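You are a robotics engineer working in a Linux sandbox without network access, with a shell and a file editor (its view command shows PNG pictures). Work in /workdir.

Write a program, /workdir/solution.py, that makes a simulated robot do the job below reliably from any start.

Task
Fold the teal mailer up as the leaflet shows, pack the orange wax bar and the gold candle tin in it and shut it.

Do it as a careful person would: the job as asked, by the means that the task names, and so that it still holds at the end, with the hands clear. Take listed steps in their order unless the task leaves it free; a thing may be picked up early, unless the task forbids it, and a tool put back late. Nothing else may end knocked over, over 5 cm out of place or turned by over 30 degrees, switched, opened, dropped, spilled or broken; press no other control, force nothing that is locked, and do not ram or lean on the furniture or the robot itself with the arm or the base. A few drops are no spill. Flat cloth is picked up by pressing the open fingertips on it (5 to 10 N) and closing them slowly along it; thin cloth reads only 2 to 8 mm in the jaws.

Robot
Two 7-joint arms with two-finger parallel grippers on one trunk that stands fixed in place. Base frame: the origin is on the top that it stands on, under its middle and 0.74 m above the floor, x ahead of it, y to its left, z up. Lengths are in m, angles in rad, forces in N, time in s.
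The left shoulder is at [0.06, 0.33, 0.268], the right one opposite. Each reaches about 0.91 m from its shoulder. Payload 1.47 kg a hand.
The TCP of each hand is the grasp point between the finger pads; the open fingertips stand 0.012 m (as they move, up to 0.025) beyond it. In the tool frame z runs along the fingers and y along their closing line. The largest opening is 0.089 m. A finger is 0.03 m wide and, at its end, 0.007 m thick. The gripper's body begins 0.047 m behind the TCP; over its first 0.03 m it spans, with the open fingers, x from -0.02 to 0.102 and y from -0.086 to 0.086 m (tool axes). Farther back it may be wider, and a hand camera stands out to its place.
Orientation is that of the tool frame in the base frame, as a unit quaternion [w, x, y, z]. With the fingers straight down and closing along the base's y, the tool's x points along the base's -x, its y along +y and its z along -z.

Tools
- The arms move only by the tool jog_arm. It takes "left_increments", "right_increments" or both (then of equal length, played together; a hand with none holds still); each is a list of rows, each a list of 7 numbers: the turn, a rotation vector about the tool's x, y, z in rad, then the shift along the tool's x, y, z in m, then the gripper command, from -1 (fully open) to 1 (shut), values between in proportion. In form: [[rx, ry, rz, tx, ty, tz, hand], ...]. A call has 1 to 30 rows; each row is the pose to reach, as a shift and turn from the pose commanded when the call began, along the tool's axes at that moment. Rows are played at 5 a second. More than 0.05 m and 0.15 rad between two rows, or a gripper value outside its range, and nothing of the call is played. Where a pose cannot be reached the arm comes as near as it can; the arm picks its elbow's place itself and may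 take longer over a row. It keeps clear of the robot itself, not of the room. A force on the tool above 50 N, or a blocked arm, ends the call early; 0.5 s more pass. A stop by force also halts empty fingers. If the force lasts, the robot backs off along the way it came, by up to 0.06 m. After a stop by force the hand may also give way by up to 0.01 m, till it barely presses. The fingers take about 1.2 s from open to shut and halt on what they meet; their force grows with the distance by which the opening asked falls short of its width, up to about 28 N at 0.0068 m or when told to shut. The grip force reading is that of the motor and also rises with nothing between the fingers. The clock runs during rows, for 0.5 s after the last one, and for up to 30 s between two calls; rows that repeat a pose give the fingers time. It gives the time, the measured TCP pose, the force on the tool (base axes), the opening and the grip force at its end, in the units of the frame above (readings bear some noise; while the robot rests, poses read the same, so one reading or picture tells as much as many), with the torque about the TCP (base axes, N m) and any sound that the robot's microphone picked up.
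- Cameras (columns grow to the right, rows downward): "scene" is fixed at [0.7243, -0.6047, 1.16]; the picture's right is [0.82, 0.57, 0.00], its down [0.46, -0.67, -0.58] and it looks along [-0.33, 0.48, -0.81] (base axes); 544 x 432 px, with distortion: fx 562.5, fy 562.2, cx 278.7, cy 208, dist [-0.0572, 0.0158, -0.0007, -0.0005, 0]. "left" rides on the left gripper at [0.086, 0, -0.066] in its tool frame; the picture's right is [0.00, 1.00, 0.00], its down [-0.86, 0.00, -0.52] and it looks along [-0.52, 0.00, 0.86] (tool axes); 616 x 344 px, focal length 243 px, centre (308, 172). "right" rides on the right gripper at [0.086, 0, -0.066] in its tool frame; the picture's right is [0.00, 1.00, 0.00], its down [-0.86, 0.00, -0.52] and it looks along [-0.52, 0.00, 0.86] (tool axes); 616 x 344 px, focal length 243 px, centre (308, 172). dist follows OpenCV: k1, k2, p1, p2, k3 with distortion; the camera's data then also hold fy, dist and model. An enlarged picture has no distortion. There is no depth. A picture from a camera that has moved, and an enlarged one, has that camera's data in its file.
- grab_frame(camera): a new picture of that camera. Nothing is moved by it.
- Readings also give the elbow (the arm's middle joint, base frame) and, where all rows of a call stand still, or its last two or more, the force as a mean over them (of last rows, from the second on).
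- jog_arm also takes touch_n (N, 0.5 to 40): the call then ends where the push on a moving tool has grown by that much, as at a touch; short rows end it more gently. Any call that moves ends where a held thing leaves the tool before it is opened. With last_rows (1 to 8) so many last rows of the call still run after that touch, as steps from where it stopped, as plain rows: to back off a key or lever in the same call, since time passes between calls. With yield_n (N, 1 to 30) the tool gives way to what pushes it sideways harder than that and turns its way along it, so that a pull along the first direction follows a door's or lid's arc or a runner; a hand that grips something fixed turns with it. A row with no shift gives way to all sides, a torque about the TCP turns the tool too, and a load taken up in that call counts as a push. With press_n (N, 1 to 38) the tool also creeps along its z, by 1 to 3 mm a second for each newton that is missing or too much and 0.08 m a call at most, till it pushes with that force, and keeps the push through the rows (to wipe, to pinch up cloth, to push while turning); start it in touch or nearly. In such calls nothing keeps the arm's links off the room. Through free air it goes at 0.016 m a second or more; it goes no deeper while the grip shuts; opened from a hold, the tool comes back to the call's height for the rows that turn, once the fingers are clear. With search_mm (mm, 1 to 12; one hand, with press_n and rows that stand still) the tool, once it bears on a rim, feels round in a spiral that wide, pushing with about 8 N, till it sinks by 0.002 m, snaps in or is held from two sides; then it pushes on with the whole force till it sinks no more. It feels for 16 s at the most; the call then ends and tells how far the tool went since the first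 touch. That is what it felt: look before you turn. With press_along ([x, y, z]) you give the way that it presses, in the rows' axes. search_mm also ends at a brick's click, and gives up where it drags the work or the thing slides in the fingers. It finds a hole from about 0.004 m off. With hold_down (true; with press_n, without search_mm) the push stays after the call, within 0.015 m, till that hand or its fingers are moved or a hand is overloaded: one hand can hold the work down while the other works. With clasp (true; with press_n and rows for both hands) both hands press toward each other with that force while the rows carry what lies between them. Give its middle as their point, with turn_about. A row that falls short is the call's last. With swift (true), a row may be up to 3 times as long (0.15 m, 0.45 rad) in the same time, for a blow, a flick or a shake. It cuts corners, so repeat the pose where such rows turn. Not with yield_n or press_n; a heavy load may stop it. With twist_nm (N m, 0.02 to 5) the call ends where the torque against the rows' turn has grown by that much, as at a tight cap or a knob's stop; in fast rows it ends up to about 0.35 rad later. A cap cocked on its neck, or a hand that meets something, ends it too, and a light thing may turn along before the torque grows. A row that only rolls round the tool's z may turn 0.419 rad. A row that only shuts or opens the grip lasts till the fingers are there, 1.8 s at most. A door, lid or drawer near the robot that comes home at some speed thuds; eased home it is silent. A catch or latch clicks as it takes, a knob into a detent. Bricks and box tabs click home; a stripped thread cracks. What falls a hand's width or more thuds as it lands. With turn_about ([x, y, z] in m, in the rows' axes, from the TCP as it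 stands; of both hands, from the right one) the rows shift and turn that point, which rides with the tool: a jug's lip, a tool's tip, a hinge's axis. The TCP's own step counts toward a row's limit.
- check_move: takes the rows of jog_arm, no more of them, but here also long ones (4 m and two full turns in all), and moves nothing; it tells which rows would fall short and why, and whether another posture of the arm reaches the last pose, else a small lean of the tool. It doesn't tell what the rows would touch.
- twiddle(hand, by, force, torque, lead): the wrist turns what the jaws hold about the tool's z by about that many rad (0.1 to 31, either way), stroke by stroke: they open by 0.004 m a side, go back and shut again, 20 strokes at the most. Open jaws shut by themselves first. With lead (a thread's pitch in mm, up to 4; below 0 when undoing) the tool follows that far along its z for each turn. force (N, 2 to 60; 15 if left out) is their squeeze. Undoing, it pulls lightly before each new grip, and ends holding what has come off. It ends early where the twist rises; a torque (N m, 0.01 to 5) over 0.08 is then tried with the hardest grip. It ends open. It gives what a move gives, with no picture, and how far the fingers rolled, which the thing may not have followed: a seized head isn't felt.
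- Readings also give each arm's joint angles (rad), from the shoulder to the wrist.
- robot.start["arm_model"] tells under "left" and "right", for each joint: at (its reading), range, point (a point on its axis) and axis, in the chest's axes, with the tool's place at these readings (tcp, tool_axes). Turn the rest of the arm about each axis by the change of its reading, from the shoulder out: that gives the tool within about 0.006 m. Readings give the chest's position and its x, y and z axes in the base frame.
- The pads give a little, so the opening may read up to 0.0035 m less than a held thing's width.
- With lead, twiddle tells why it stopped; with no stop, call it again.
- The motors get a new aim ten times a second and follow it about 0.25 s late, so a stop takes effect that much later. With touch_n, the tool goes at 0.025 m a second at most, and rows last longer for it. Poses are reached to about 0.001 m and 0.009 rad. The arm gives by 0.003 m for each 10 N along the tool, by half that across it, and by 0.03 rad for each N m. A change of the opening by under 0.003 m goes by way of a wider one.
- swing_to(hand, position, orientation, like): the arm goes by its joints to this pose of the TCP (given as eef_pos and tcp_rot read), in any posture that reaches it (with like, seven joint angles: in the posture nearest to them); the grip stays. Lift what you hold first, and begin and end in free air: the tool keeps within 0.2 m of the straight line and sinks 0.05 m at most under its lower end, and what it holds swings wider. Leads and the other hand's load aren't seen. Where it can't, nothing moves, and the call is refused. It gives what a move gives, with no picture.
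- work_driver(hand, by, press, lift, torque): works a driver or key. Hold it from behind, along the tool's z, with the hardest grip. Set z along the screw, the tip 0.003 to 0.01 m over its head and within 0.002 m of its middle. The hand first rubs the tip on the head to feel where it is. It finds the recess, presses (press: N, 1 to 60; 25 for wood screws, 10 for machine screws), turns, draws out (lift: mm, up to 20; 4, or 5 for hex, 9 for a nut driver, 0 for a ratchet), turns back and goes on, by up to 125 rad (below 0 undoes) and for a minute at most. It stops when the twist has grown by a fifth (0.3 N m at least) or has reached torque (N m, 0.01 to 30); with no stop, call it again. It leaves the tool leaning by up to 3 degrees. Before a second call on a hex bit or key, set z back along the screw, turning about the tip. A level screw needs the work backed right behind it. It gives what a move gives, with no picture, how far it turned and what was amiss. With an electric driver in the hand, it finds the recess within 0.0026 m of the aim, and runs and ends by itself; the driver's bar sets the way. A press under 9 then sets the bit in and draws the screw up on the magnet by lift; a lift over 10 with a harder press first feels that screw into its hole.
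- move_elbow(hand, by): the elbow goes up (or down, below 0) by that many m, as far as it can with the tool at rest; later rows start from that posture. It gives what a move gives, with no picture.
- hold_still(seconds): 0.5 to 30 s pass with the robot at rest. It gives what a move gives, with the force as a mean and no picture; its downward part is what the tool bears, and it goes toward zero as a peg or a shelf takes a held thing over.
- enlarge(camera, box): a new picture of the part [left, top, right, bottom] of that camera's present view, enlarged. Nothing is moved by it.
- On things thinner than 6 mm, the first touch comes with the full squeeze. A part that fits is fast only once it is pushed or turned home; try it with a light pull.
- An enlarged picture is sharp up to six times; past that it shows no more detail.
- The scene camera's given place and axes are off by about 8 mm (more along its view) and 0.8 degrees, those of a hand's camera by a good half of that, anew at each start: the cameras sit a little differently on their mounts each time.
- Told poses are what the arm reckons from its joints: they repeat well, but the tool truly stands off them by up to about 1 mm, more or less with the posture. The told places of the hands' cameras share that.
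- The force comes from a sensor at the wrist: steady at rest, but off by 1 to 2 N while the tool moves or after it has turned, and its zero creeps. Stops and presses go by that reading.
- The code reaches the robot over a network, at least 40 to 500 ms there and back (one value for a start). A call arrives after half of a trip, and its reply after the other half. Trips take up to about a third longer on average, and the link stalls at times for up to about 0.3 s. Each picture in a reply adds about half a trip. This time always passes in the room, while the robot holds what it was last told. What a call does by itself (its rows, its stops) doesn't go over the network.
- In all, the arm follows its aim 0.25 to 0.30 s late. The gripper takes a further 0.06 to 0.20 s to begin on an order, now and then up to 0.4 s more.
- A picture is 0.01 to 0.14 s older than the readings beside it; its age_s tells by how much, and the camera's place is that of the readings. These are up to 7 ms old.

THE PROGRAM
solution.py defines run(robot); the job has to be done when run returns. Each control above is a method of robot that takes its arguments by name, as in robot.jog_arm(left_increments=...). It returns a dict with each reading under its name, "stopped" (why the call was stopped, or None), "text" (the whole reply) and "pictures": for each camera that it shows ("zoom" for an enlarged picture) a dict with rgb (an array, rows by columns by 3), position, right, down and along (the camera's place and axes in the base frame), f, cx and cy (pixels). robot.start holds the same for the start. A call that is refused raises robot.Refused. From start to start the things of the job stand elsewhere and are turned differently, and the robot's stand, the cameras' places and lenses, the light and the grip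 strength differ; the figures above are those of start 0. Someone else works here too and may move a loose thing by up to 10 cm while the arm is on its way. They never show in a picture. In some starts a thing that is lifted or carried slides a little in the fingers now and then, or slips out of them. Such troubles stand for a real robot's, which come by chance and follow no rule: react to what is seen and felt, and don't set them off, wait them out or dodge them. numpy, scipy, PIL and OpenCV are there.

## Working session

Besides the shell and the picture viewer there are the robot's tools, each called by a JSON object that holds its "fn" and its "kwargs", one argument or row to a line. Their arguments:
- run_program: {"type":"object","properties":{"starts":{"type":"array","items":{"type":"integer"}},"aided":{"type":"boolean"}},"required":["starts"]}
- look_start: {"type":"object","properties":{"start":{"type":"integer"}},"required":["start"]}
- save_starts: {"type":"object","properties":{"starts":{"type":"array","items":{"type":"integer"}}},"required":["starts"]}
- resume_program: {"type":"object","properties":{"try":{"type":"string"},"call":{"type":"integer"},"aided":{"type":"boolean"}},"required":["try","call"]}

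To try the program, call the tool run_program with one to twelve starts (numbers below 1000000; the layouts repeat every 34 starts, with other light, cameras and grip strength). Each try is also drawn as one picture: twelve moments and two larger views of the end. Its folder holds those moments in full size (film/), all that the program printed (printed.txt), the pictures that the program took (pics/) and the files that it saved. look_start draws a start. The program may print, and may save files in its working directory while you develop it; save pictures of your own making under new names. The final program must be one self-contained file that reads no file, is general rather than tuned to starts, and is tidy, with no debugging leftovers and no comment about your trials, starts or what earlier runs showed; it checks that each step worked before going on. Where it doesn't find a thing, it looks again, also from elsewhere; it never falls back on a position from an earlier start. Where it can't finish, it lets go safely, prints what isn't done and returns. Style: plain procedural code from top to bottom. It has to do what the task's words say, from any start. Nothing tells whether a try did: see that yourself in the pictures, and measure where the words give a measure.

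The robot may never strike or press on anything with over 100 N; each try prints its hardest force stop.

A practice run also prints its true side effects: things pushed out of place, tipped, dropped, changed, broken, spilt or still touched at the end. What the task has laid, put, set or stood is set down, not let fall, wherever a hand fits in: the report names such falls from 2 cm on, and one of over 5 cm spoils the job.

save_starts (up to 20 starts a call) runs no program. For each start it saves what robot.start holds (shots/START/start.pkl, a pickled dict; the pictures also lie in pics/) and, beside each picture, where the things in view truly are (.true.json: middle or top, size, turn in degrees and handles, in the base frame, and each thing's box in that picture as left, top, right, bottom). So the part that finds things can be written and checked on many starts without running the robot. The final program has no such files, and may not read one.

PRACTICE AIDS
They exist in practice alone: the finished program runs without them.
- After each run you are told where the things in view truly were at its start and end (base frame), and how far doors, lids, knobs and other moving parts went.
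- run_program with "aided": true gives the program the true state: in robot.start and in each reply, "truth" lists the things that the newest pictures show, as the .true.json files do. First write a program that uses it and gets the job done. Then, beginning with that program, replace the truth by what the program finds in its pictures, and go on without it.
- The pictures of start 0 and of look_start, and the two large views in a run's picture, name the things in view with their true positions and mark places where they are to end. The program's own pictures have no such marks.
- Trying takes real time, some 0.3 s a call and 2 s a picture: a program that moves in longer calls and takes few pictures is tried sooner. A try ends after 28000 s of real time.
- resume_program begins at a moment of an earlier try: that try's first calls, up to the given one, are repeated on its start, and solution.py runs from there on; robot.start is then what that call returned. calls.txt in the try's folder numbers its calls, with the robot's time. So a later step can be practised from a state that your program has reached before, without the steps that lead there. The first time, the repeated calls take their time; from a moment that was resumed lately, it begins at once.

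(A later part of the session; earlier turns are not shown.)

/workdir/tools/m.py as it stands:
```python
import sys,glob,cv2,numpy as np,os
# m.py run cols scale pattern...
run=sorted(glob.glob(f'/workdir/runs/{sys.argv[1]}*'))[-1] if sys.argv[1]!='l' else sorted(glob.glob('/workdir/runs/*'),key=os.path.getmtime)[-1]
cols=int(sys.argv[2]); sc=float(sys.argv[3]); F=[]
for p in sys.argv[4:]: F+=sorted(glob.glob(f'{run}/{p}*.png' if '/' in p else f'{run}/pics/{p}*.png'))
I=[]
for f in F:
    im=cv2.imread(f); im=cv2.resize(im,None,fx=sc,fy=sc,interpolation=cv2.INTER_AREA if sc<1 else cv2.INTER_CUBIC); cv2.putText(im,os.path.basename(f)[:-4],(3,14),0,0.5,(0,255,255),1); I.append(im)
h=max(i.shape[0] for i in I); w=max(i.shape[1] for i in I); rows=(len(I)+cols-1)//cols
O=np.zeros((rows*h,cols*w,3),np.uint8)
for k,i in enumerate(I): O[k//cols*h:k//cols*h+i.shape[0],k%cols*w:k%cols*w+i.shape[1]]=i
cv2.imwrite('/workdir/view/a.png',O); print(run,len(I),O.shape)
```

{"fn": "resume_program", "kwargs": {
  "try": "036_start5",
  "call": 131,
  "aided": true
}}

```text
start 5: the program ran to its end; ended at 349 s after 37 calls; force stops 0; side effects: none; picture: runs/038_start5/film.png
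truly, at the start (base frame, m): teal mailer middle [0.247, -0.039, 0.002], turned 86.0 degrees; orange wax bar middle [0.118, 0.197, 0.009], turned -126.0 degrees; teal mailer inside top [0.243, -0.039, 0.003], turned 86.0 degrees; gold candle tin middle [0.239, 0.288, 0.01], turned 115.0 degrees; teal mailer front wall middle [0.335, -0.045, 0.002], turned to 0.0 degrees (shut 90.0, open 0.0); teal mailer left front ear middle [0.326, -0.165, 0.002], turned to -0.0 degrees (shut 90.0, open 0.0); teal mailer right front ear middle [0.342, 0.075, 0.002], turned to -0.0 degrees (shut 90.0, open 0.0); teal mailer left outer wall middle [0.239, -0.169, 0.002], turned to 0.0 degrees (shut 90.0, open 0.0); teal mailer left wall top middle [0.236, -0.204, 0.002], turned to 0.0 degrees (shut 90.0, open 0.0); teal mailer right outer wall middle [0.256, 0.09, 0.002], turned to -0.0 degrees (shut 90.0, open 0.0); teal mailer left inner wall middle [0.234, -0.238, 0.002], turned to 0.0 degrees (shut 90.0, open 0.0); teal mailer right wall top middle [0.258, 0.125, 0.002], turned to 0.0 degrees (shut 90.0, open 0.0); teal mailer back wall middle [0.159, -0.034, 0.002], turned to -0.0 degrees (shut 90.0, open 0.0); teal mailer right inner wall middle [0.26, 0.159, 0.002], turned to 0.0 degrees (shut 90.0, open 0.0); teal mailer left back ear middle [0.153, -0.153, 0.002], turned to 0.0 degrees (shut 90.0, open 0.0); teal mailer right back ear middle [0.169, 0.086, 0.002], turned to 0.0 degrees (shut 90.0, open 0.0)
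truly, at the end (base frame, m): teal mailer middle [0.216, -0.052, 0.002], turned 94.0 degrees; orange wax bar middle [0.118, 0.197, 0.009], turned -126.0 degrees; teal mailer inside top [0.212, -0.052, 0.003], turned 94.0 degrees; gold candle tin middle [0.239, 0.288, 0.01], turned 115.0 degrees; teal mailer front wall middle [0.273, -0.048, 0.033], turned to 90.0 degrees (shut 90.0, open 0.0); teal mailer tuck flap middle [0.203, -0.053, 0.19], turned to 41.6 degrees (shut 90.0, open 0.0); teal mailer lid middle [0.171, -0.055, 0.119], turned to 9.2 degrees (shut 90.0, open 0.0); teal mailer right lid wing middle [0.187, 0.037, 0.115], turned to 81.1 degrees (shut 90.0, open 0.0); teal mailer right front ear middle [0.241, 0.045, 0.032], turned to 89.5 degrees (shut 90.0, open 0.0); teal mailer right wall top middle [0.209, 0.043, 0.065], turned to 83.8 degrees (shut 90.0, open 0.0); teal mailer left lid wing middle [0.2, -0.144, 0.115], turned to 81.1 degrees (shut 90.0, open 0.0); teal mailer left wall top middle [0.223, -0.147, 0.065], turned to 85.6 degrees (shut 90.0, open 0.0); teal mailer right inner wall middle [0.21, 0.039, 0.034], turned to 95.5 degrees (shut 90.0, open 0.0); teal mailer right outer wall middle [0.209, 0.046, 0.033], turned to 89.6 degrees (shut 90.0, open 0.0); teal mailer left inner wall middle [0.223, -0.143, 0.034], turned to 93.7 degrees (shut 90.0, open 0.0); teal mailer left outer wall middle [0.223, -0.15, 0.033], turned to 89.6 degrees (shut 90.0, open 0.0)
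truly, parts that move: teal mailer front wall turns from 90 (shut) to 0 (open) degrees: 0 at the start, 0 to 90 on the way, 90 at the end; teal mailer left front ear turns from 90 (shut) to 0 (open) degrees: -0 at the start, -0 to 89.5 on the way, 89.5 at the end; teal mailer right front ear turns from 90 (shut) to 0 (open) degrees: -0 at the start, -0 to 89.5 on the way, 89.5 at the end; teal mailer left outer wall turns from 90 (shut) to 0 (open) degrees: 0 at the start, 0 to 89.6 on the way, 89.6 at the end; teal mailer left wall top turns from 90 (shut) to 0 (open) degrees: 0 at the start, 0 to 85.6 on the way, 85.6 at the end; teal mailer right outer wall turns from 90 (shut) to 0 (open) degrees: -0 at the start, -0 to 89.6 on the way, 89.6 at the end; teal mailer left inner wall turns from 90 (shut) to 0 (open) degrees: 0 at the start, 0 to 93.7 on the way, 93.7 at the end; teal mailer right wall top turns from 90 (shut) to 0 (open) degrees: 0 at the start, 0 to 83.8 on the way, 83.8 at the end
```

```bash
cd /workdir && tools/s 240;  python tools/m.py l 4 0.6 '*left' '*right'
```

```text
/workdir/runs/038_start5
02:33:59
132 278.3  l e(-0.5 1.4 -0.8) Fl(-0.1 1.3 -1.1) Fr(2.9 -0.8 -0.4) | F=90 B=85 lid=4 M320,-51,2 90  
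133 280.8  r e(-2.0 1.2 -0.4) Fl(-0.6 0.8 -0.5) Fr(2.5 -1.0 -0.5) | F=90? B=85 lid=4 M320,-51,2 90  
134 282.2  r e(-1.2 -0.0 0.4) g2.9 Fl(-0.5 1.0 -0.9) Fr(2.5 -0.7 -0.3) | F=90? B=85 lid=4 M322,-52,2 90  
135 284.3  l e(-0.3 1.0 -1.4) Fl(-0.7 0.9 -1.2) Fr(2.8 -1.0 -0.4) | F=90? B=85 lid=4 M322,-52,2 90  
136 288.4  l e(-0.1 0.4 -1.0) Fl(1.0 0.6 -0.7) Fr(0.7 -0.4 -0.1) | F=90 B=85 lid=4 rw=139 tk=2 M327,-52,3 90 t1  
137 294.1 wait F=90 B=85 lid=4 rw=139 tk=2 M327,-52,3 90 t1
138 297.4  l e(-0.8 0.7 -1.0) Fl(-0.5 1.0 -1.0) Fr(2.6 -1.2 -0.3) | F=90? B=85 lid=4 rw=81 M323,-51,2 90  
139 298.9  r e(-1.4 0.4 -0.2) Fl(-0.5 0.9 -1.1) Fr(2.3 -1.1 -0.8) | F=90? B=85 lid=4 rw=81 M323,-51,2 90  
140 300.8  r e(-2.1 0.3 -1.2) Fl(-0.5 1.1 -0.7) Fr(2.2 -0.9 -0.5) | F=90 B=85 lid=4 rw=81 M323,-51,2 90  
141 302.1  l e(-0.7 2.1 -0.4) Fl(-0.4 1.1 -1.3) Fr(2.4 -0.6 -0.4) | F=90? B=85? lid=4 rw=81 M323,-51,2 90  
142 304.8  l e(0.0 0.1 -0.6) g49.3 Fl(-0.3 1.2 -0.6) Fr(2.6 -0.9 -0.6) | F=90 B=85 lid=4 rw=81 M323,-51,2 90  
143 306.3  l e(-0.4 0.5 -0.1) g2.9 Fl(-0.4 0.7 -0.8) Fr(2.3 -0.9 -0.8) | F=90 B=85 lid=4 rw=81 M323,-51,2 90  
144 308.8  r e(-0.9 1.0 -0.8) Fl(-0.2 1.0 -0.4) Fr(2.4 -1.1 -0.5) | F=90? B=85 lid=4 rw=81 M323,-51,2 90  
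145 312.9  r e(-0.9 0.4 -0.6) Fl(0.6 1.3 -0.7) Fr(0.5 -1.8 -1.0) | F=90 B=85 lid=3 lw=140 rw=81 M323,-51,2 90  
146 318.5 wait F=90 B=85 lid=4 lw=139 rw=81 M323,-51,2 90
147 321.0  r e(-1.5 1.0 -0.8) Fl(-0.3 1.1 -1.1) Fr(1.8 -1.1 -0.9) | F=90? B=85 lid=4 lw=81 rw=81 M323,-51,2 90  
148 322.1  r e(-1.7 0.9 -0.4) Fl(0.1 1.0 -0.9) Fr(2.5 -1.1 -0.8) | F=90? B=85 lid=4 lw=81 rw=81 M323,-51,2 90  
149 324.9  l e(0.4 -0.0 0.4) g3.3 Fl(-0.5 0.6 0.7) Fr(2.5 -1.0 -0.5) | F=90 B=90 lid=22 lw=81 rw=81 tk=18 M250,-51,10 90 t8  
150 327.6  l e(0.0 -0.2 0.4) g2.9 Fl(-1.2 0.5 1.6) Fr(2.6 -1.1 -0.2) | F=90 B=91 lid=23 lw=81 rw=81 tk=63 M236,-51,13 90 t12  
151 332.2 wait F=90 B=91 lid=24 lw=82 rw=82 tk=63 M236,-51,13 90 t12
152 334.6  l e(-0.2 0.0 0.0) g3.3 Fl(-0.2 2.1 2.0) Fr(2.7 -1.1 -0.7) | F=90 B=91 lid=23 lw=81 rw=82 tk=24 M236,-51,13 90 t12  
153 335.9  l e(-0.1 0.1 -0.9) Fl(-0.5 1.2 -0.3) Fr(2.8 -1.1 -0.8) | F=90 B=91 lid=14 lw=81 rw=81 tk=31 M237,-51,15 90 t14  
154 337.8  l e(-0.7 1.0 -0.4) Fl(-0.5 1.5 -0.7) Fr(2.8 -1.1 -0.5) | F=90 B=91? lid=10 lw=81 rw=81 tk=31 M236,-50,2 89  
157 341.6  l e(-1.0 0.6 -0.1) Fl(-0.8 0.3 0.8) Fr(2.7 -0.9 -0.7) | F=90 B=91 lid=14 lw=81 rw=81 tk=44 M212,-51,2 94  
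159 343.0  l e(-0.4 0.5 0.0) Fl(-0.4 1.0 0.7) Fr(2.7 -0.8 -0.8) | F=90 B=91 lid=19 lw=81 rw=81 tk=47 M213,-51,2 94  
161 344.6  l e(-0.2 0.8 0.7) Fl(-0.8 1.1 1.0) Fr(2.7 -1.2 -0.7) | F=90 B=91 lid=23 lw=81 rw=81 tk=56 M214,-52,5 94 t4  
163 345.9  l e(-0.2 0.6 0.2) Fl(0.1 0.9 1.7) Fr(2.8 -1.1 -0.5) | F=90 B=91 lid=23 lw=81 rw=81 tk=71 M215,-52,9 94 t7  
165 347.3  l e(0.1 0.3 -0.0) Fl(-0.0 1.1 2.1) Fr(2.8 -1.3 -0.6) | F=90 B=91 lid=23 lw=81 rw=81 tk=84 M216,-52,13 94 t12  
167 348.7  l e(-0.5 0.4 -0.0) Fl(-0.5 1.1 -1.2) Fr(2.7 -1.0 -0.5) | F=90 B=91 lid=9 lw=81 rw=81 tk=42 M216,-52,2 94  
/workdir/runs/038_start5 8 (412, 1480, 3)
```

View /workdir/view/a.png

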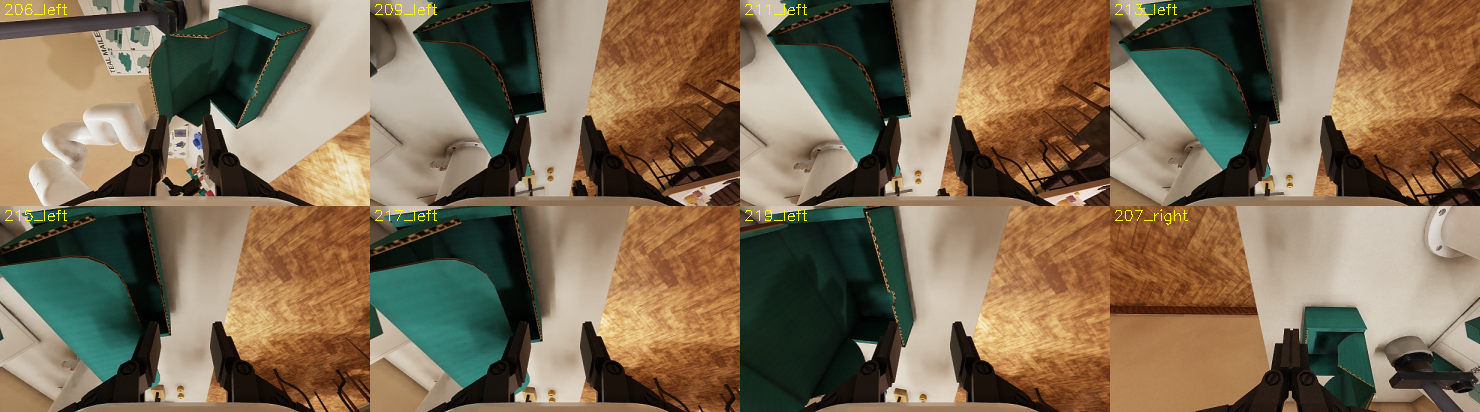

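```bash
cd /workdir && ls && ls src tools && cat src/lib1.py
```

```text
__pycache__
pics
runs
shots
solution.py
src
start0
tools
view
src:
e1.py
e10.py
e11.py
e12.py
e13.py
e14.py
e15.py
e16.py
e17.py
e18.py
e2.py
e3.py
e4.py
e5.py
e6.py
e7.py
e8.py
e9.py
lib0.py
lib1.py
steps.py

tools:
b
dry.py
fitik.py
gr.py
hand.py
m.py
parts.py
rect.py
s
summ.py
import numpy as np, cv2, json, pickle
from scipy.spatial.transform import Rotation as Rot
np.set_printoptions(precision=4,suppress=True,linewidth=200)
HANDS=('left','right')
S={}
UP=np.array([0,0,1.])
def unit(v):
    v=np.array(v,float); return v/np.linalg.norm(v)
def turn(axis,deg): return Rot.from_rotvec(unit(axis)*np.radians(deg)).as_matrix()
def frame(z,x):
    z=unit(z); x=unit(np.array(x,float)-z*np.dot(x,z)); return np.column_stack([x,np.cross(z,x),z])
def measured(h):
    r=S['r']; q=r[h+'_tcp_rot']
    return np.array(r[h+'_eef_pos']),Rot.from_quat([q[1],q[2],q[3],q[0]]).as_matrix()
def begin(robot):
    S['robot']=robot; S['r']=robot.start; S['truth']={}; S['n']=0
    if 'left_eef_pos' not in S['r']: S['r']=robot.hold_still(seconds=0.5); S['n']+=1
    note(S['r'])
    for h in HANDS:
        S[h]=measured(h)+(S['r'][h+'_finger_gap'] if S['r'][h+'_gripper_force']<3 else 0,)
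    if RESUME:
        S['n']+=RESUME['n']
        for h in HANDS: S[h]=(np.array(RESUME[h][0]),np.array(RESUME[h][1]),RESUME[h][2])
        S['box']=tuple(np.array(x) for x in RESUME['box'])
def keep():
    with open('state.jsonl','a') as f: f.write(json.dumps({'n':S['n'],**{k:[np.array(x).tolist() for x in S[k]] for k in HANDS+('box',)}})+'\n')
def say(*a):
    with open('say.txt','a') as f: print(*a,file=f)
def fmt(v): return '('+' '.join(f'{x:.1f}' for x in v)+')'
def note(r):
    for t in r.get('truth') or []: t['n']=S['n']; S['truth'][t['name'].replace('teal mailer ','')]=t
def call(name,**k):
    r=getattr(S['robot'],name)(**k); S['n']+=1; note(r)
    if 'left_eef_pos' in r: S['r']=r
    with open('log.jsonl','a') as f: f.write(json.dumps({'n':S['n'],'name':name,'args':k,'r':{a:b for a,b in r.items() if a!='pictures'}})+'\n')
    return r
SH={'front wall':'F','back wall':'B','left front ear':'lfe','right front ear':'rfe','left back ear':'lbe','right back ear':'rbe','left outer wall':'lo','left wall top':'lt','left inner wall':'li','right outer wall':'ro','right wall top':'rt','right inner wall':'ri','lid':'lid','left lid wing':'lw','right lid wing':'rw','tuck flap':'tk'}
def angles():
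    T=S['truth']
    s=' '.join(f"{v}={T[k]['now']:.0f}{'' if T[k]['n']==S['n'] else '?'}" for k,v in SH.items() if k in T and abs(T[k]['now'])>1.5 and (not S.get('show') or v in S['show'].split()))
    if 'teal mailer' in T: m=T['teal mailer']; s+=" M%.0f,%.0f,%.0f"%tuple(np.array(m['centre'])*1000)+f" {m['yaw']:.0f}"+(f" t{m['tilt']}" if m['tilt'] else '')
    return s
def grip(gap): return float(np.clip(1-2*gap/0.089,-1,1))
def play(paths,**opt):
    n=max(len(p) for p in paths.values())
    paths={h:list(p)+[p[-1]]*(n-len(p)) for h,p in paths.items()}
    for i in range(0,n,30):
        args={}
        for h,path in paths.items():
            p0,R0,_=S[h]
            args[h+'_increments']=[[*map(float,Rot.from_matrix(R0.T@R).as_rotvec()),*map(float,R0.T@(p-p0)),grip(g)] for p,R,g in path[i:i+30]]
        r=call('jog_arm',**args,**opt)
        msg=''
        for h,path in paths.items():
            S[h]=path[i:i+30][-1]
            p,R=measured(h)
            e=(p-S[h][0])*1000; er=Rot.from_matrix(R@S[h][1].T).as_rotvec()*1000
            msg+=f" {h[0]} e{fmt(S['box'][1].T@e)}"+(f" r{fmt(er)}" if np.linalg.norm(er)>20 else '')+(f" g{r[h+'_finger_gap']*1000:.1f}" if abs(r[h+'_finger_gap']-S[h][2])>0.0007 else '')
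            if r['stopped'] or 'press_n' in opt or 'yield_n' in opt or any(k.startswith(h+' hand out of') for k in r): S[h]=(p,R,S[h][2])
        for h in HANDS: msg+=f" F{h[0]}{fmt(S['box'][1].T@r[h+'_force'])}"
        if S.get('joints'): msg+=' '+fmt(r[S['joints']+'_joint angles'])
        extra=[l.split(': ',1)[-1] for l in r['text'].split('\n') if 'out of reach' in l or not l.startswith(('left','right','chest','time_s','hardest','stop'))]
        say(S['n'],r['time_s'],msg,'|',angles(),(r['stopped'] or '').split('; the commanded')[0],extra or '')
        keep()
        if r['stopped'] and 'held thing' in r['stopped']:
            k=max(0,i+int(r['stopped'].split('row ')[1].split()[0])-1) if 'in row' in r['stopped'] else min(n,i+30)-1
            m=max(len(line(S[h],p[k])) for h,p in paths.items())
            return play({h:line(S[h],p[k],n=m)+p[k+1:] for h,p in paths.items()},**opt)
        if r['stopped'] and 'limit' in r['stopped']: raise SystemExit
        if r['stopped']: break
    return r
def line(a,b,speed=0.2,spin=0.65,n=None):
    rv=Rot.from_matrix(a[1].T@b[1]).as_rotvec()
    n=n or int(max(np.linalg.norm(b[0]-a[0])/speed,np.linalg.norm(rv)/spin)*5)+1
    return [(a[0]+(b[0]-a[0])*k/n,a[1]@Rot.from_rotvec(rv*k/n).as_matrix(),b[2]) for k in range(1,n+1)]
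def route(h,poses,speed=0.2):
    path=[]; a=S[h]
    for b in poses:
        b=(np.array(b[0],float),b[1],b[2]); path+=line(a,b,speed); a=b
    return path
def go(h,*poses,speed=0.2,**opt): return play({h:route(h,poses,speed)},**opt)
def both(l,r,speed=0.2,**opt): return play({'left':route('left',l,speed),'right':route('right',r,speed)},**opt)
def reach(gap):
    y=gap/2+0.026-0.035
    return np.sqrt(0.055**2-y*y)-0.042+0.012
def tip(p,R,gap=0.0): return (np.array(p,float)-R[:,2]*reach(gap),R,gap)
def project(cam,P):
    d=np.atleast_2d(P)-cam['position']; z=d@cam['along']; x=d@cam['right']/z; y=d@cam['down']/z
    if cam.get('dist') is not None:
        k1,k2,p1,p2,k3=cam['dist']; r2=x*x+y*y; s=1+k1*r2+k2*r2**2+k3*r2**3
        x,y=x*s+2*p1*x*y+p2*(r2+2*x*x),y*s+p1*(r2+2*y*y)+2*p2*x*y
    return np.stack([cam['cx']+cam['f']*x,cam['cy']+cam.get('fy',cam['f'])*y],-1)
def snap(c): return call('grab_frame',camera=c)['pictures'][c]
def zoom(P,half):
    cam=S.get('scene') or snap('scene'); S['scene']=cam
    u,v=project(cam,P)[0]; w=half*cam['f']/np.linalg.norm(np.array(P)-cam['position'])
    return call('enlarge',camera='scene',box=[int(max(0,u-w)),int(max(0,v-w*.8)),int(min(544,u+w)),int(min(432,v+w*.8))])['pictures']['zoom']
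def true_box():
    T=S['truth']; m=T['teal mailer']; c=np.array(m['centre']); a=np.radians(m['yaw'])
    L={'front wall':(0,-56.5),'back wall':(0,56.5),'left outer wall':(-98.3,0),'right outer wall':(98.3,0)}
    A=[(0,0)]; B=[c[:2]]
    for k,v in L.items():
        if k in T and T[k]['n']==m['n']: A.append(v); B.append(T[k]['pivot'][:2])
    A=np.array(A)/1000; B=np.array(B)
    if len(A)>=4:
        a0=A-A.mean(0); b0=B-B.mean(0); a=(a+np.arctan2((a0[:,0]*b0[:,1]-a0[:,1]*b0[:,0]).sum(),(a0*b0).sum()))/2
    R=turn(UP,np.degrees(a)); c[:2]=B.mean(0)-R[:2,:2]@A.mean(0); c[2]=0
    S['box']=(c,R)
def W(u,v,z): return S['box'][0]+S['box'][1]@np.array([u,v,z])/1000
def D(u,v,z): return S['box'][1]@unit([u,v,z])
def sin(d): return np.sin(np.radians(d))
def cos(d): return np.cos(np.radians(d))
def chain(h,q):
    m=S['model'][h]; R=np.eye(3); t=np.array([0,0,0.268]); P=[]; A=[]
    for at,p,a,x in zip(m['at'],m['point'],m['axis'],q):
        p=np.array(p); a=unit(a); P.append(R@p+t); A.append(R@a)
        Q=cv2.Rodrigues(a*(x-at))[0]; t=t+R@(p-Q@p); R=R@Q
    return np.array(P),np.array(A),R@m['tcp']+t,R@np.array(m['tool_axes']).T
def ik(h,p,R,q3=0.0,q0=None):
    s=1 if h=='left' else -1
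    w=p-R[:,2]*0.25; az=np.arctan2(w[1]-s*0.33,w[0]-0.06)
    q=np.array([-s*az,0.2,q3,2.2,0,0.8,0]) if q0 is None else np.array(q0,float)
    if q0 is None:
        R0=chain(h,q)[3]; q[6]=-s*np.arctan2(R[:,0]@R0[:,1],R[:,0]@R0[:,0])
    q[2]=q3
    for i in range(80):
        P,A,t,Q=chain(h,q); e=np.r_[p-t,0.3*Rot.from_matrix(R@Q.T).as_rotvec()]
        if np.abs(e).max()<1e-4: break
        J=np.vstack([np.cross(A,t-P).T,0.3*A.T]); J[:,2]=0
        d=J.T@np.linalg.solve(J@J.T+1e-4*np.eye(6),e); q+=d*min(1,0.4/np.abs(d).max())
    q[6]=(q[6]+np.pi)%(2*np.pi)-np.pi
    return q,np.abs(e).max()
def swing(h,pose,q3=0):
    q,e=ik(h,pose[0],pose[1],q3); x,y,z,w=Rot.from_matrix(pose[1]).as_quat()
    r=call('swing_to',hand=h,position=list(map(float,pose[0])),orientation=[w,x,y,z],like=q.tolist())
    S[h]=(np.array(pose[0]),pose[1],S[h][2]); keep()
    say(S['n'],r['time_s'],'swing',h,np.round(q,2),r[h+'_joint angles'],np.round((measured(h)[0]-pose[0])*1000,1),r['stopped'])
def O(cam,lu=0,lv=0):
    """hand with camera toward box direction cam (deg from +u), leaning lu toward +u and lv toward +v"""
    z=-D(np.tan(np.radians(lu)),np.tan(np.radians(lv)),1)
    ax=np.cross(-UP,z); n=np.linalg.norm(ax)
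    T=turn(ax,np.degrees(np.arctan2(n,-z[2]))) if n>1e-9 else np.eye(3)
    return T@frame(-UP,D(cos(cam),sin(cam),0))
S['model']={'left': {'at': [0.69202, -0.24749, -0.2447, 2.09666, -0.06231, 1.28578, -2.66878], 'range': [[-3.05433, 3.05433], [-2.02458, 2.05949], [-3.05433, 3.05433], [-0.05236, 3.15905], [-3.05433, 3.05433], [-1.65806, 3.10669], [-3.05433, 3.05433]], 'point': [[0.06, 0.33, 0.0], [0.06, 0.33, 0.0], [0.0048, 0.3758, 0.2841], [0.0509, 0.3541, 0.2966], [0.3652, 0.199, 0.2745], [0.3652, 0.199, 0.2745], [0.4329, 0.1645, 0.1775]], 'axis': [[0.0, 0.0, -1.0], [0.6382, 0.7699, 0.0], [0.1885, -0.1563, -0.9696], [0.4383, 0.8969, -0.0593], [-0.8547, 0.4363, 0.2812], [0.4548, 0.8906, 0.0004], [-0.0001, -0.0004, 1.0]], 'slides': [False, False, False, False, False, False, False], 'tcp': [0.4329, 0.1645, 0.0277], 'tool_axes': [[-1.0, -0.0007, -0.0001], [-0.0007, 1.0, 0.0004], [0.0001, 0.0004, -1.0]]}, 'right': {'at': [1.43379, -0.44611, -0.85329, 2.0848, -0.33807, 1.37218, -2.44014], 'range': [[-3.05433, 3.05433], [-2.02458, 2.05949], [-3.05433, 3.05433], [-0.05236, 3.15905], [-3.05433, 3.05433], [-1.65806, 3.10669], [-3.05433, 3.05433]], 'point': [[0.06, -0.33, 0.0], [0.06, -0.33, 0.0], [0.0427, -0.4552, 0.2644], [0.0862, -0.4298, 0.2792], [0.3704, -0.2237, 0.2837], [0.3704, -0.2237, 0.2837], [0.4286, -0.1746, 0.1867]], 'axis': [[0.0, 0.0, 1.0], [-0.9906, 0.1366, 0.0], [-0.0589, -0.4275, 0.9021], [-0.5585, 0.7631, 0.3251], [0.7495, 0.6322, -0.1964], [-0.6448, 0.7644, -0.0002], [0.0008, 0.0005, -1.0]], 'slides': [False, False, False, False, False, False, False], 'tcp': [0.4287, -0.1745, 0.0369], 'tool_axes': [[-1.0, 0.0007, -0.0008], [0.0007, 1.0, 0.0005], [0.0008, 0.0005, -1.0]]}}

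def at(p,R,gap,x=0,y=0,z=0):
    """pose with the point (x,y,z mm; from the middle of the fingertips, tool axes) at p"""
    return (np.array(p,float)-R@np.array([x/1000,y/1000,z/1000+reach(gap)]),R,gap)
def ang(n): return S['truth'][{v:k for k,v in SH.items()}[n]]['now']

def P(u,v,z,R,gap=0,x=0,y=0,zz=0): return at(W(u,v,z),R,gap/1000,x,y,zz)
def now(h):
    p,R,g=S[h]; return S['box'][1].T@(p+R[:,2]*reach(g)-S['box'][0])*1000
def rel(h,du=0,dv=0,dz=0,gap=None):
    u,v,z=now(h); return P(u+du,v+dv,z+dz,S[h][1],S[h][2]*1000 if gap is None else gap)
def touch(p,n,R,gap=0):
    """shut fingertip touching the face with outward normal n (box axes) near p"""
    n=np.array(n,float); m=R.T@S['box'][1]@n
    return P(*(np.array(p,float)+n*(15*abs(m[0])+6.5*abs(m[1]))),R,gap)
def wait(s): r=call('hold_still',seconds=s); say(S['n'],r['time_s'],'wait',angles())
def drag(x,y,yaw,depth=3,speed=0.1,gain=1.0):
    true_box(); c,R=S['box']
    Rl,Rr=O(-90,10),O(-90,-10)
    both([P(110,0,25,Rl)],[P(-110,0,25,Rr)])
    both([P(110,0,4-depth,Rl)],[P(-110,0,4-depth,Rr)],speed=0.03)
    a=np.degrees(np.arctan2(R[1,0],R[0,0]))
    S['box']=(c+(np.array([x,y,0])-c)*gain,turn(UP,a+(yaw-a)*gain))
    Rl,Rr=O(-90,10),O(-90,-10)
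    both([P(110,0,4-depth,Rl)],[P(-110,0,4-depth,Rr)],speed=speed)
    both([P(110,0,25,Rl)],[P(-110,0,25,Rr)]); t=S['box'][0]; true_box()
    say('drag ratio',(S['box'][0]-c)@(t-c)/((t-c)@(t-c)))
```

```bash
cd /workdir && cat src/steps.py && cat src/e18.py && cat tools/b tools/s tools/m.py
```

```text
def drag(x,y,speed=0.05,depth=2.5):
    true_box(); c,R=S['box']; d=R.T@(np.array([x,y,0])-c)*1000
    slip=d*0.65; k=min(1,120/abs(slip[0]+1e-6),70/abs(slip[1]+1e-6)); a=-slip*k/2; b=a+(d+slip)*k
    Rl=O(0,0,-10)
    go('left',P(a[0],a[1],15,Rl)); go('left',P(a[0],a[1],4-depth,Rl),speed=0.03)
    go('left',P(b[0],b[1],4-depth,Rl),speed=speed); go('left',rel('left',dz=20))
    true_box(); t=R@d*k/1000*1.65
    say('drag ratio',(S['box'][0]-c)@t/(t@t))
def front_wall():
    Rh=O(0,15,10)
    both([P(10,30,20,Rh,0,15)],[P(-22,-170,60,O(-90,0,-45))])
    go('left',P(10,30,-9,Rh,0,15),speed=0.03); true_box()
    def face(a,r): return (-22,-56.5-r*cos(a)-1.5*sin(a),1.5+r*sin(a)-1.5*cos(a)),(0,-sin(a),-cos(a))
    R=O(-90,0,-45)
    def push(a):
        if a<=45: return P(*face(a,62.5)[0],R,0,-15,0,-14)
        return P(*face(a,48.5)[0],R,0,-15) if a<=120 else touch(*face(a,44),R)
    go('right',P(-22,-135,-22,R,0,-15),push(-8))
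    go('right',*[push(a) for a in range(0,131,5)],speed=0.1)
    go('right',*[push(a) for a in range(135,171,5)],speed=0.05)
    wait(6)
    go('right',*[push(a) for a in range(160,60,-10)],speed=0.1)
    both([rel('left',dz=90)],[rel('right',dv=-20,dz=80)]); true_box()
def pinch_front(h,u):
    R=O(-180 if h=='right' else 0)
    go(h,P(u,-59,85,R,36),P(u,-59,28,R,36))
    go(h,P(u,-56.5,28,R,36),P(u,-56.5,28,R,0))
def press(h,force=22):
    p,R,g=S[h]; way=0.4*unit([0.06-p[0],(0.33 if h=='left' else -0.33)-p[1],0])-UP
    for i in range(3):
        lack=force-S['r'][h+'_force'][2]
        if lack<4: break
        go(h,(S[h][0]+way*lack/2200,R,g),speed=0.03)
def where(h,x=0,y=0):
    p,R=measured(h); return S['box'][1].T@(p+R@[x/1000,y/1000,reach(S[h][2])]-S['box'][0])*1000
def overfold(h,s,push,goal):
    a=135
    for i in range(5):
        u,v,z=where(h,-15); got=np.degrees(np.arctan2(z-1.5,s*v-56.5))+1.5
        say('got',got)
        if got>goal-1 or np.linalg.norm(S['r'][h+'_force'])>26: break
        a+=min(8,goal-got); go(h,push(a),speed=0.03)
    wait(6)
def about(pose,point,axis,deg):
    T=turn(axis,deg); return (point+T@(pose[0]-point),T@pose[1],pose[2])
def carry(h,x,y,yaw):
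    c,B=S['box']; N=turn(UP,yaw); S['box']=(np.array([x,y,0]),N); p,R,g=S[h]
    go(h,(S['box'][0]+N@B.T@(p-c),N@B.T@R,g),speed=0.06)
def back_wall(edge,y):
    go('right',P(-150,-20,130,O(-90)))
    pinch_front('left',35); carry('left',edge-0.018,y,90)
    def tilt(pose,t,v=-58): return about(pose,W(0,v,0),D(1,0,0),t)
    def face(a,r): return (15,56.5+r*cos(a)+1.5*sin(a),1.5+r*sin(a)-1.5*cos(a)),(0,sin(a),-cos(a))
    R=O(90,0,45)
    def held(): return P(35,-56.5,28,O(0),0)
    def under(): return tilt(P(*face(45,205)[0],R,0,-15),-32)
    go('right',P(-60,180,130,O(0)),P(15,300,150,R))
    go('left',*[tilt(held(),t,-18) for t in range(3,40,3)])
    go('right',tilt(under(),32,-18))
    go('left',tilt(held(),32,-18))
    S['box'][0][0]=edge-0.062
    both([tilt(held(),32)],[tilt(under(),32)],speed=0.05); zoom(W(0,100,80),0.3)
def back_wall2():
    def tilt(pose,t,v=-58): return about(pose,W(0,v,0),D(1,0,0),t)
    def face(a,r): return (np.interp(a,[45,90],[15,70]),56.5+r*cos(a)+1.5*sin(a),1.5+r*sin(a)-1.5*cos(a))
    Rh=O(0,35)
    go('left',*[tilt(P(35,-56.5,z,O(0),36),32) for z in (28,28,100)],P(135,-24,90,Rh,0,15),P(135,-24,35,Rh,0,15))
    go('left',P(135,-24,15,Rh,0,15),P(135,-22,4,Rh,0,15),speed=0.04); press('left'); true_box()
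    def push(a):
        R=O(90,np.interp(a,[45,90,140],[0,-15,-5]),np.interp(a,[115,145],[45,20]))
        return P(*face(a,np.interp(a,[45,80,95],[205,140,52])),R,0,-15)
    go('right',*[push(a) for a in (50,55,60,65,70,75,80,83,86,89,92,95)],speed=0.1)
    if ang('B')<20: return False
    go('right',*[push(a) for a in range(100,136,5)],speed=0.1)
    overfold('right',1,push,147)
    go('right',*[push(a) for a in range(140,99,-10)],speed=0.1)
    both([rel('left',du=20,dz=110)],[rel('right',dv=60,dz=30)]); true_box()
    return True
def ears(h,s):
    def pt(e,a,r): return (s*(94.9+r*cos(a)+1.5*sin(a)),e*(58.5-r*sin(a)+1.5*cos(a)),30 if e<0 else 22),(s*sin(a),e*cos(a),0)
    def side(cam): return cam if s>0 else -180-cam
    def front(a): return touch(*pt(-1,a,np.interp(a,[0,90],[40,32])),O(side(np.interp(a,[60,140],[0,-50])),s*12,-12))
    def back(a):
        d=np.interp(a,[20,110],[0,-85]); l=np.tan(np.radians(np.interp(a,[20,110],[38,25])))
        return touch(*pt(1,a,np.interp(a,[0,90],[44,32])),O(side(d),s*np.degrees(np.arctan(l*cos(d))),np.degrees(np.arctan(l*sin(d)))))
    def up(p,du,dv,dz): return (p[0]+D(du,dv,dz)*np.linalg.norm([du,dv,dz])/1000,p[1],p[2])
    go(h,up(front(-45),0,0,45),front(-45))
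    go(h,*[front(a) for a in range(-30,151,10)],speed=0.1); wait(4)
    go(h,*[front(a) for a in range(140,69,-10)],up(front(65),0,0,50))
    go(h,P(s*185,40,80,back(0)[1]),up(back(-40),s*45,0,5),back(-40))
    go(h,*[back(a) for a in range(-30,151,10)],speed=0.1); wait(4)
    go(h,*[back(a) for a in range(140,69,-10)],up(back(65),s*20,-20,50))
def upright(h,s):
    R=O(90-90*s,s*15,0)
    go(h,P(s*200,0,150,R),P(s*200,115,150,R),P(s*135,115,135,R))
    go(h,P(s*135,52,135,R),speed=0.1)
    go(h,P(s*135,80,135,R),P(s*200,80,150,R),P(s*200,-60,150,R))
def side_wall(h,s):
    def lift(a): return P(s*(98+105*cos(a)+8*sin(a)),-54.5,1.5+105*sin(a)-1.5*cos(a),O(-90,0,-45),0,-15,0,-16)
    def tip(b): return P(s*(95+44*cos(b)+11*sin(b)),-54.5,64.5+44*sin(b)-8*cos(b),O(-90,0,-45),0,np.interp(b,[90,120],[-15,1]),0,np.interp(b,[90,120],[-16,0]))
    def roll(b):
        k=np.interp(b,[150,190],[0,1]); r=np.interp(b,[150,230],[44,50])
        R=O(-90+s*90*k,-s*np.interp(b,[200,250],[0,8]),-45+40*k)
        return touch((s*(95+r*cos(b)+5*sin(b)),-45+30*k,64.5+r*sin(b)-5*cos(b)),(s*sin(b),0,-cos(b)),R)
    go(h,P(s*201,-110,60,O(-90,0,-45)),P(s*201,-85,-18,O(-90,0,-45),0,-15),lift(-5))
    go(h,*[lift(b) for b in range(5,86,10)],*[tip(b) for b in range(100,141,10)],speed=0.1)
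    go(h,*[roll(b) for b in range(150,241,10)],speed=0.1)
    R=O(90-90*s,-s*8,-5)
    go(h,P(s*72,-15,21,R,0,15),P(s*102,-15,25,R,0,15),speed=0.03)
    R=O(90-90*s,0,-5)
    go(h,P(s*60,-15,24,R),P(s*60,-10,80,R),P(s*85,0,80,R))
    go(h,P(s*85,0,60,R),speed=0.03)
    go(h,P(s*85,-20,120,R))
def hold(h,s):
    R=O(90+90*s,-s*15); u=-50*s
    go(h,P(u-s*8,-70,120,R,36),P(u,-59,85,R,36),P(u,-59,28,R,36))
    go(h,P(u,-56.5,28,R,36),P(u,-56.5,28,R,0))
def release(h):
    go(h,rel(h,gap=30)); go(h,rel(h,dz=60),rel(h,dv=-20,dz=100))
def follow(h,q,p,R):
    for i in range(2):
        J,A,t,Q=chain(h,q); e=np.r_[p-t,0.3*cv2.Rodrigues(R@Q.T)[0][:,0]]
        M=np.vstack([np.cross(A,t-J).T,0.3*A.T]); q=q+M.T@np.linalg.solve(M@M.T+1e-5*np.eye(6),e)
    return q,np.abs(e).max()
def clearance(h,q,others=()):
    J,A,t,Q=chain(h,q); back=J[4]+A[4]*((J[3]-J[4])@A[4])
    elbow=[(J[2],0.06)]+[(p+A[3]*k,0.06) for p in (J[3],back) for k in (-0.085,0.085)]
    arm=[(back+(J[4]-back)*k,0.055) for k in (0.25,0.5,0.75,1)]+[((J[1]+J[2])/2,0.06)]
    hand=[(t-Q[:,2]*d,0.05) for d in (0.09,0.16,0.25)]+[(t+Q@[0.093,0,-0.078],0.033),(t+Q@[0,0.07,-0.05],0.018),(t+Q@[0,-0.07,-0.05],0.018),(t+Q@[-0.04,0,-0.1],0.025)]
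    mast=min(min(np.hypot(p[0],p[1])-0.025,np.linalg.norm(p-[0.02,0,np.clip(p[2],0,0.14)])-0.065)-r for p,r in elbow+arm+hand)
    own=min(np.linalg.norm(p-[0.06,y,np.clip(p[2],0,0.27)])-r-0.085 for p,r in hand for y in (0.33,-0.33))
    wall=min(0.48-p[1]-r for p,r in elbow+arm+hand)
    lim=np.array(S['model'][h]['range']); joint=min((q-lim[:,0]).min(),(lim[:,1]-q).min(),q[5])*0.2-0.02
    c,B=S['box']; box=min(np.linalg.norm(x-np.clip(x,lo,hi))-r for p,r in arm+hand for x in [B.T@(p-c)] for lo,hi in (([-.14,.055,0],[.14,.07,.23]),([-.1,-.06,0],[.1,.06,.066])))
    other=min([np.linalg.norm(p-o)-r-0.028 for p,r in hand for o in others]+[1])
    return np.array([mast,own,wall,joint,box,other])
def stage(lean=15): return P(200,-5,100,O(-90,0,-lean),85)
def grasps(c,yaw,round_,others=(),hands=HANDS):
    out=[]
    for h in hands:
      st=stage(); q0=ik(h,st[0],st[1],0)[0]
      for a in (range(0,360,20) if round_ else [yaw+k+d for k in (0,180) for d in (0,-15,15,-30,30)]):
        off=0 if round_ else abs((a-yaw+90)%180-90)
        if cos(a)<-0.8: continue
        for lean in (12,20,28):
            d=np.array([cos(a),sin(a),0]); R=frame(-(d*sin(lean)+UP*cos(lean)),d)
            pose=at([c[0],c[1],0.002+0.015*sin(lean)],R,0.054 if round_ else 0.042)
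            above=(pose[0]+UP*0.04+d*0.02,R,0.085); q=q0; cl=np.ones(6)
            for p,Q,g in line(st,above,n=8)+line(above,pose,n=1):
                q,e=follow(h,q,p,Q); cl=np.minimum(cl,clearance(h,q,others))
                if e>0.02: cl[3]=-1
                if cl.min()<-0.03: break
            out.append((off/30+max(0,0.03-min(cl))*100+0.1*abs(q[6]),h,a,lean,pose,above,q,cl))
    return sorted(out,key=lambda g:g[0])
def corner(p,n,R):
    m=R.T@S['box'][1]@np.array(n,float)
    return P(*p,R,0,-15*np.clip(m[0]/0.25,-1,1),-7*np.clip(m[1]/0.25,-1,1))
def hold_flap(h,s):
    R=O(90+90*s,-s*15); u=-40*s
    go(h,P(u-s*40,0,260,R,50),P(u-s*15,60,255,R,50),P(u,60,192,R,50)); go(h,P(u,60,192,R,0))
def wing(h,s,goal=140):
    def push(w): return corner((s*(87.2+42*cos(w)+1.5*sin(w)),60.5-42*sin(w)+1.5*cos(w),130),(s*sin(w),cos(w),0),O(90-90*s,s*15,np.interp(w,[30,120],[0,-22])))
    R=push(0)[1]
    go(h,P(s*168,0,150,R),P(s*168,90,132,R),push(-30))
    go(h,*[push(w) for w in range(-20,goal+1,10)],speed=0.1); wait(5)
    go(h,*[push(w) for w in range(goal-10,69,-10)],P(s*150,-10,150,push(70)[1]))
def crease_flap(h,goal=100):
    p=S[h]; f=lambda a: about(p,W(0,60,174.5),D(1,0,0),a)
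    go(h,*[f(a) for a in range(10,51,10)]); go(h,*[f(a) for a in range(60,goal+1,10)]); wait(4)
    go(h,*[f(a) for a in range(goal-10,54,-10)])
    p,R,g=S[h]; go(h,(p,R,0.03)); go(h,(p-R[:,2]*0.06,R,0.03))
def cup(e,phi,u=10,gap=46):
    T=np.array([61.5-110.4*cos(e),64+110.4*sin(e)]); d=phi-e; r=np.interp(e,[20,60],[30,41])
    A=T+r*np.array([-cos(d),-sin(d)])+1.5*np.array([-sin(d),cos(d)])
    R=O(0,8,np.interp(e,[30,60,88],[-21,-6,12]))
    return P(u,*A,R,gap,0,-gap/2*np.sign(R[:,1]@D(0,1,0)))
def run(robot):
    begin(robot)
    S['show']='F B lid lw rw tk'
    go('left',P(170,-40,190,O(0,15)))
    hold_flap('right',1); wing('left',1)
    go('right',rel('right',gap=40)); go('right',rel('right',du=-15,dz=60),P(-170,0,240,O(180,-15)))
    go('left',P(150,-10,260,O(0,15)))
    hold_flap('left',-1); wing('right',-1)
    go('right',P(-200,0,170,O(180,-10)))
    crease_flap('left'); snap('left'); snap('right')
    go('left',P(30,-10,270,O(0,8)),P(10,50,250,cup(88,40)[1],46),cup(88,40)); snap('left')
    for e,phi in ((85,60),(75,75),(68,90),(60,100),(50,108)): go('left',cup(e,phi),speed=0.06); snap('left')
#!/bin/bash
# b eN [run call]
cd /workdir
python - "$@" > /tmp/resume.py <<'P'
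import sys,json,glob
R=None
if len(sys.argv)>2:
    L=[json.loads(l) for l in open(glob.glob(f'runs/{sys.argv[2]}*/state.jsonl')[0])]
    R=[d for d in L if d['n']<=int(sys.argv[3])][-1]; R['n']=int(sys.argv[3])
print('RESUME=',R)
P
cat /tmp/resume.py src/lib1.py src/steps.py src/$1.py > solution.py; python -m py_compile solution.py
#!/bin/bash
d=$(ls -dt /workdir/runs/* | head -1); echo $d; date +%T; cat $(find $d -name say.txt) | cut -c1-${1:-330}
import sys,glob,cv2,numpy as np,os
# m.py run cols scale pattern...
run=sorted(glob.glob(f'/workdir/runs/{sys.argv[1]}*'))[-1] if sys.argv[1]!='l' else sorted(glob.glob('/workdir/runs/*'),key=os.path.getmtime)[-1]
cols=int(sys.argv[2]); sc=float(sys.argv[3]); F=[]
for p in sys.argv[4:]: F+=sorted(glob.glob(f'{run}/{p}*.png' if '/' in p else f'{run}/pics/{p}*.png'))
I=[]
for f in F:
    im=cv2.imread(f); im=cv2.resize(im,None,fx=sc,fy=sc,interpolation=cv2.INTER_AREA if sc<1 else cv2.INTER_CUBIC); cv2.putText(im,os.path.basename(f)[:-4],(3,14),0,0.5,(0,255,255),1); I.append(im)
h=max(i.shape[0] for i in I); w=max(i.shape[1] for i in I); rows=(len(I)+cols-1)//cols
O=np.zeros((rows*h,cols*w,3),np.uint8)
for k,i in enumerate(I): O[k//cols*h:k//cols*h+i.shape[0],k%cols*w:k%cols*w+i.shape[1]]=i
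cv2.imwrite('/workdir/view/a.png',O); print(run,len(I),O.shape)
```

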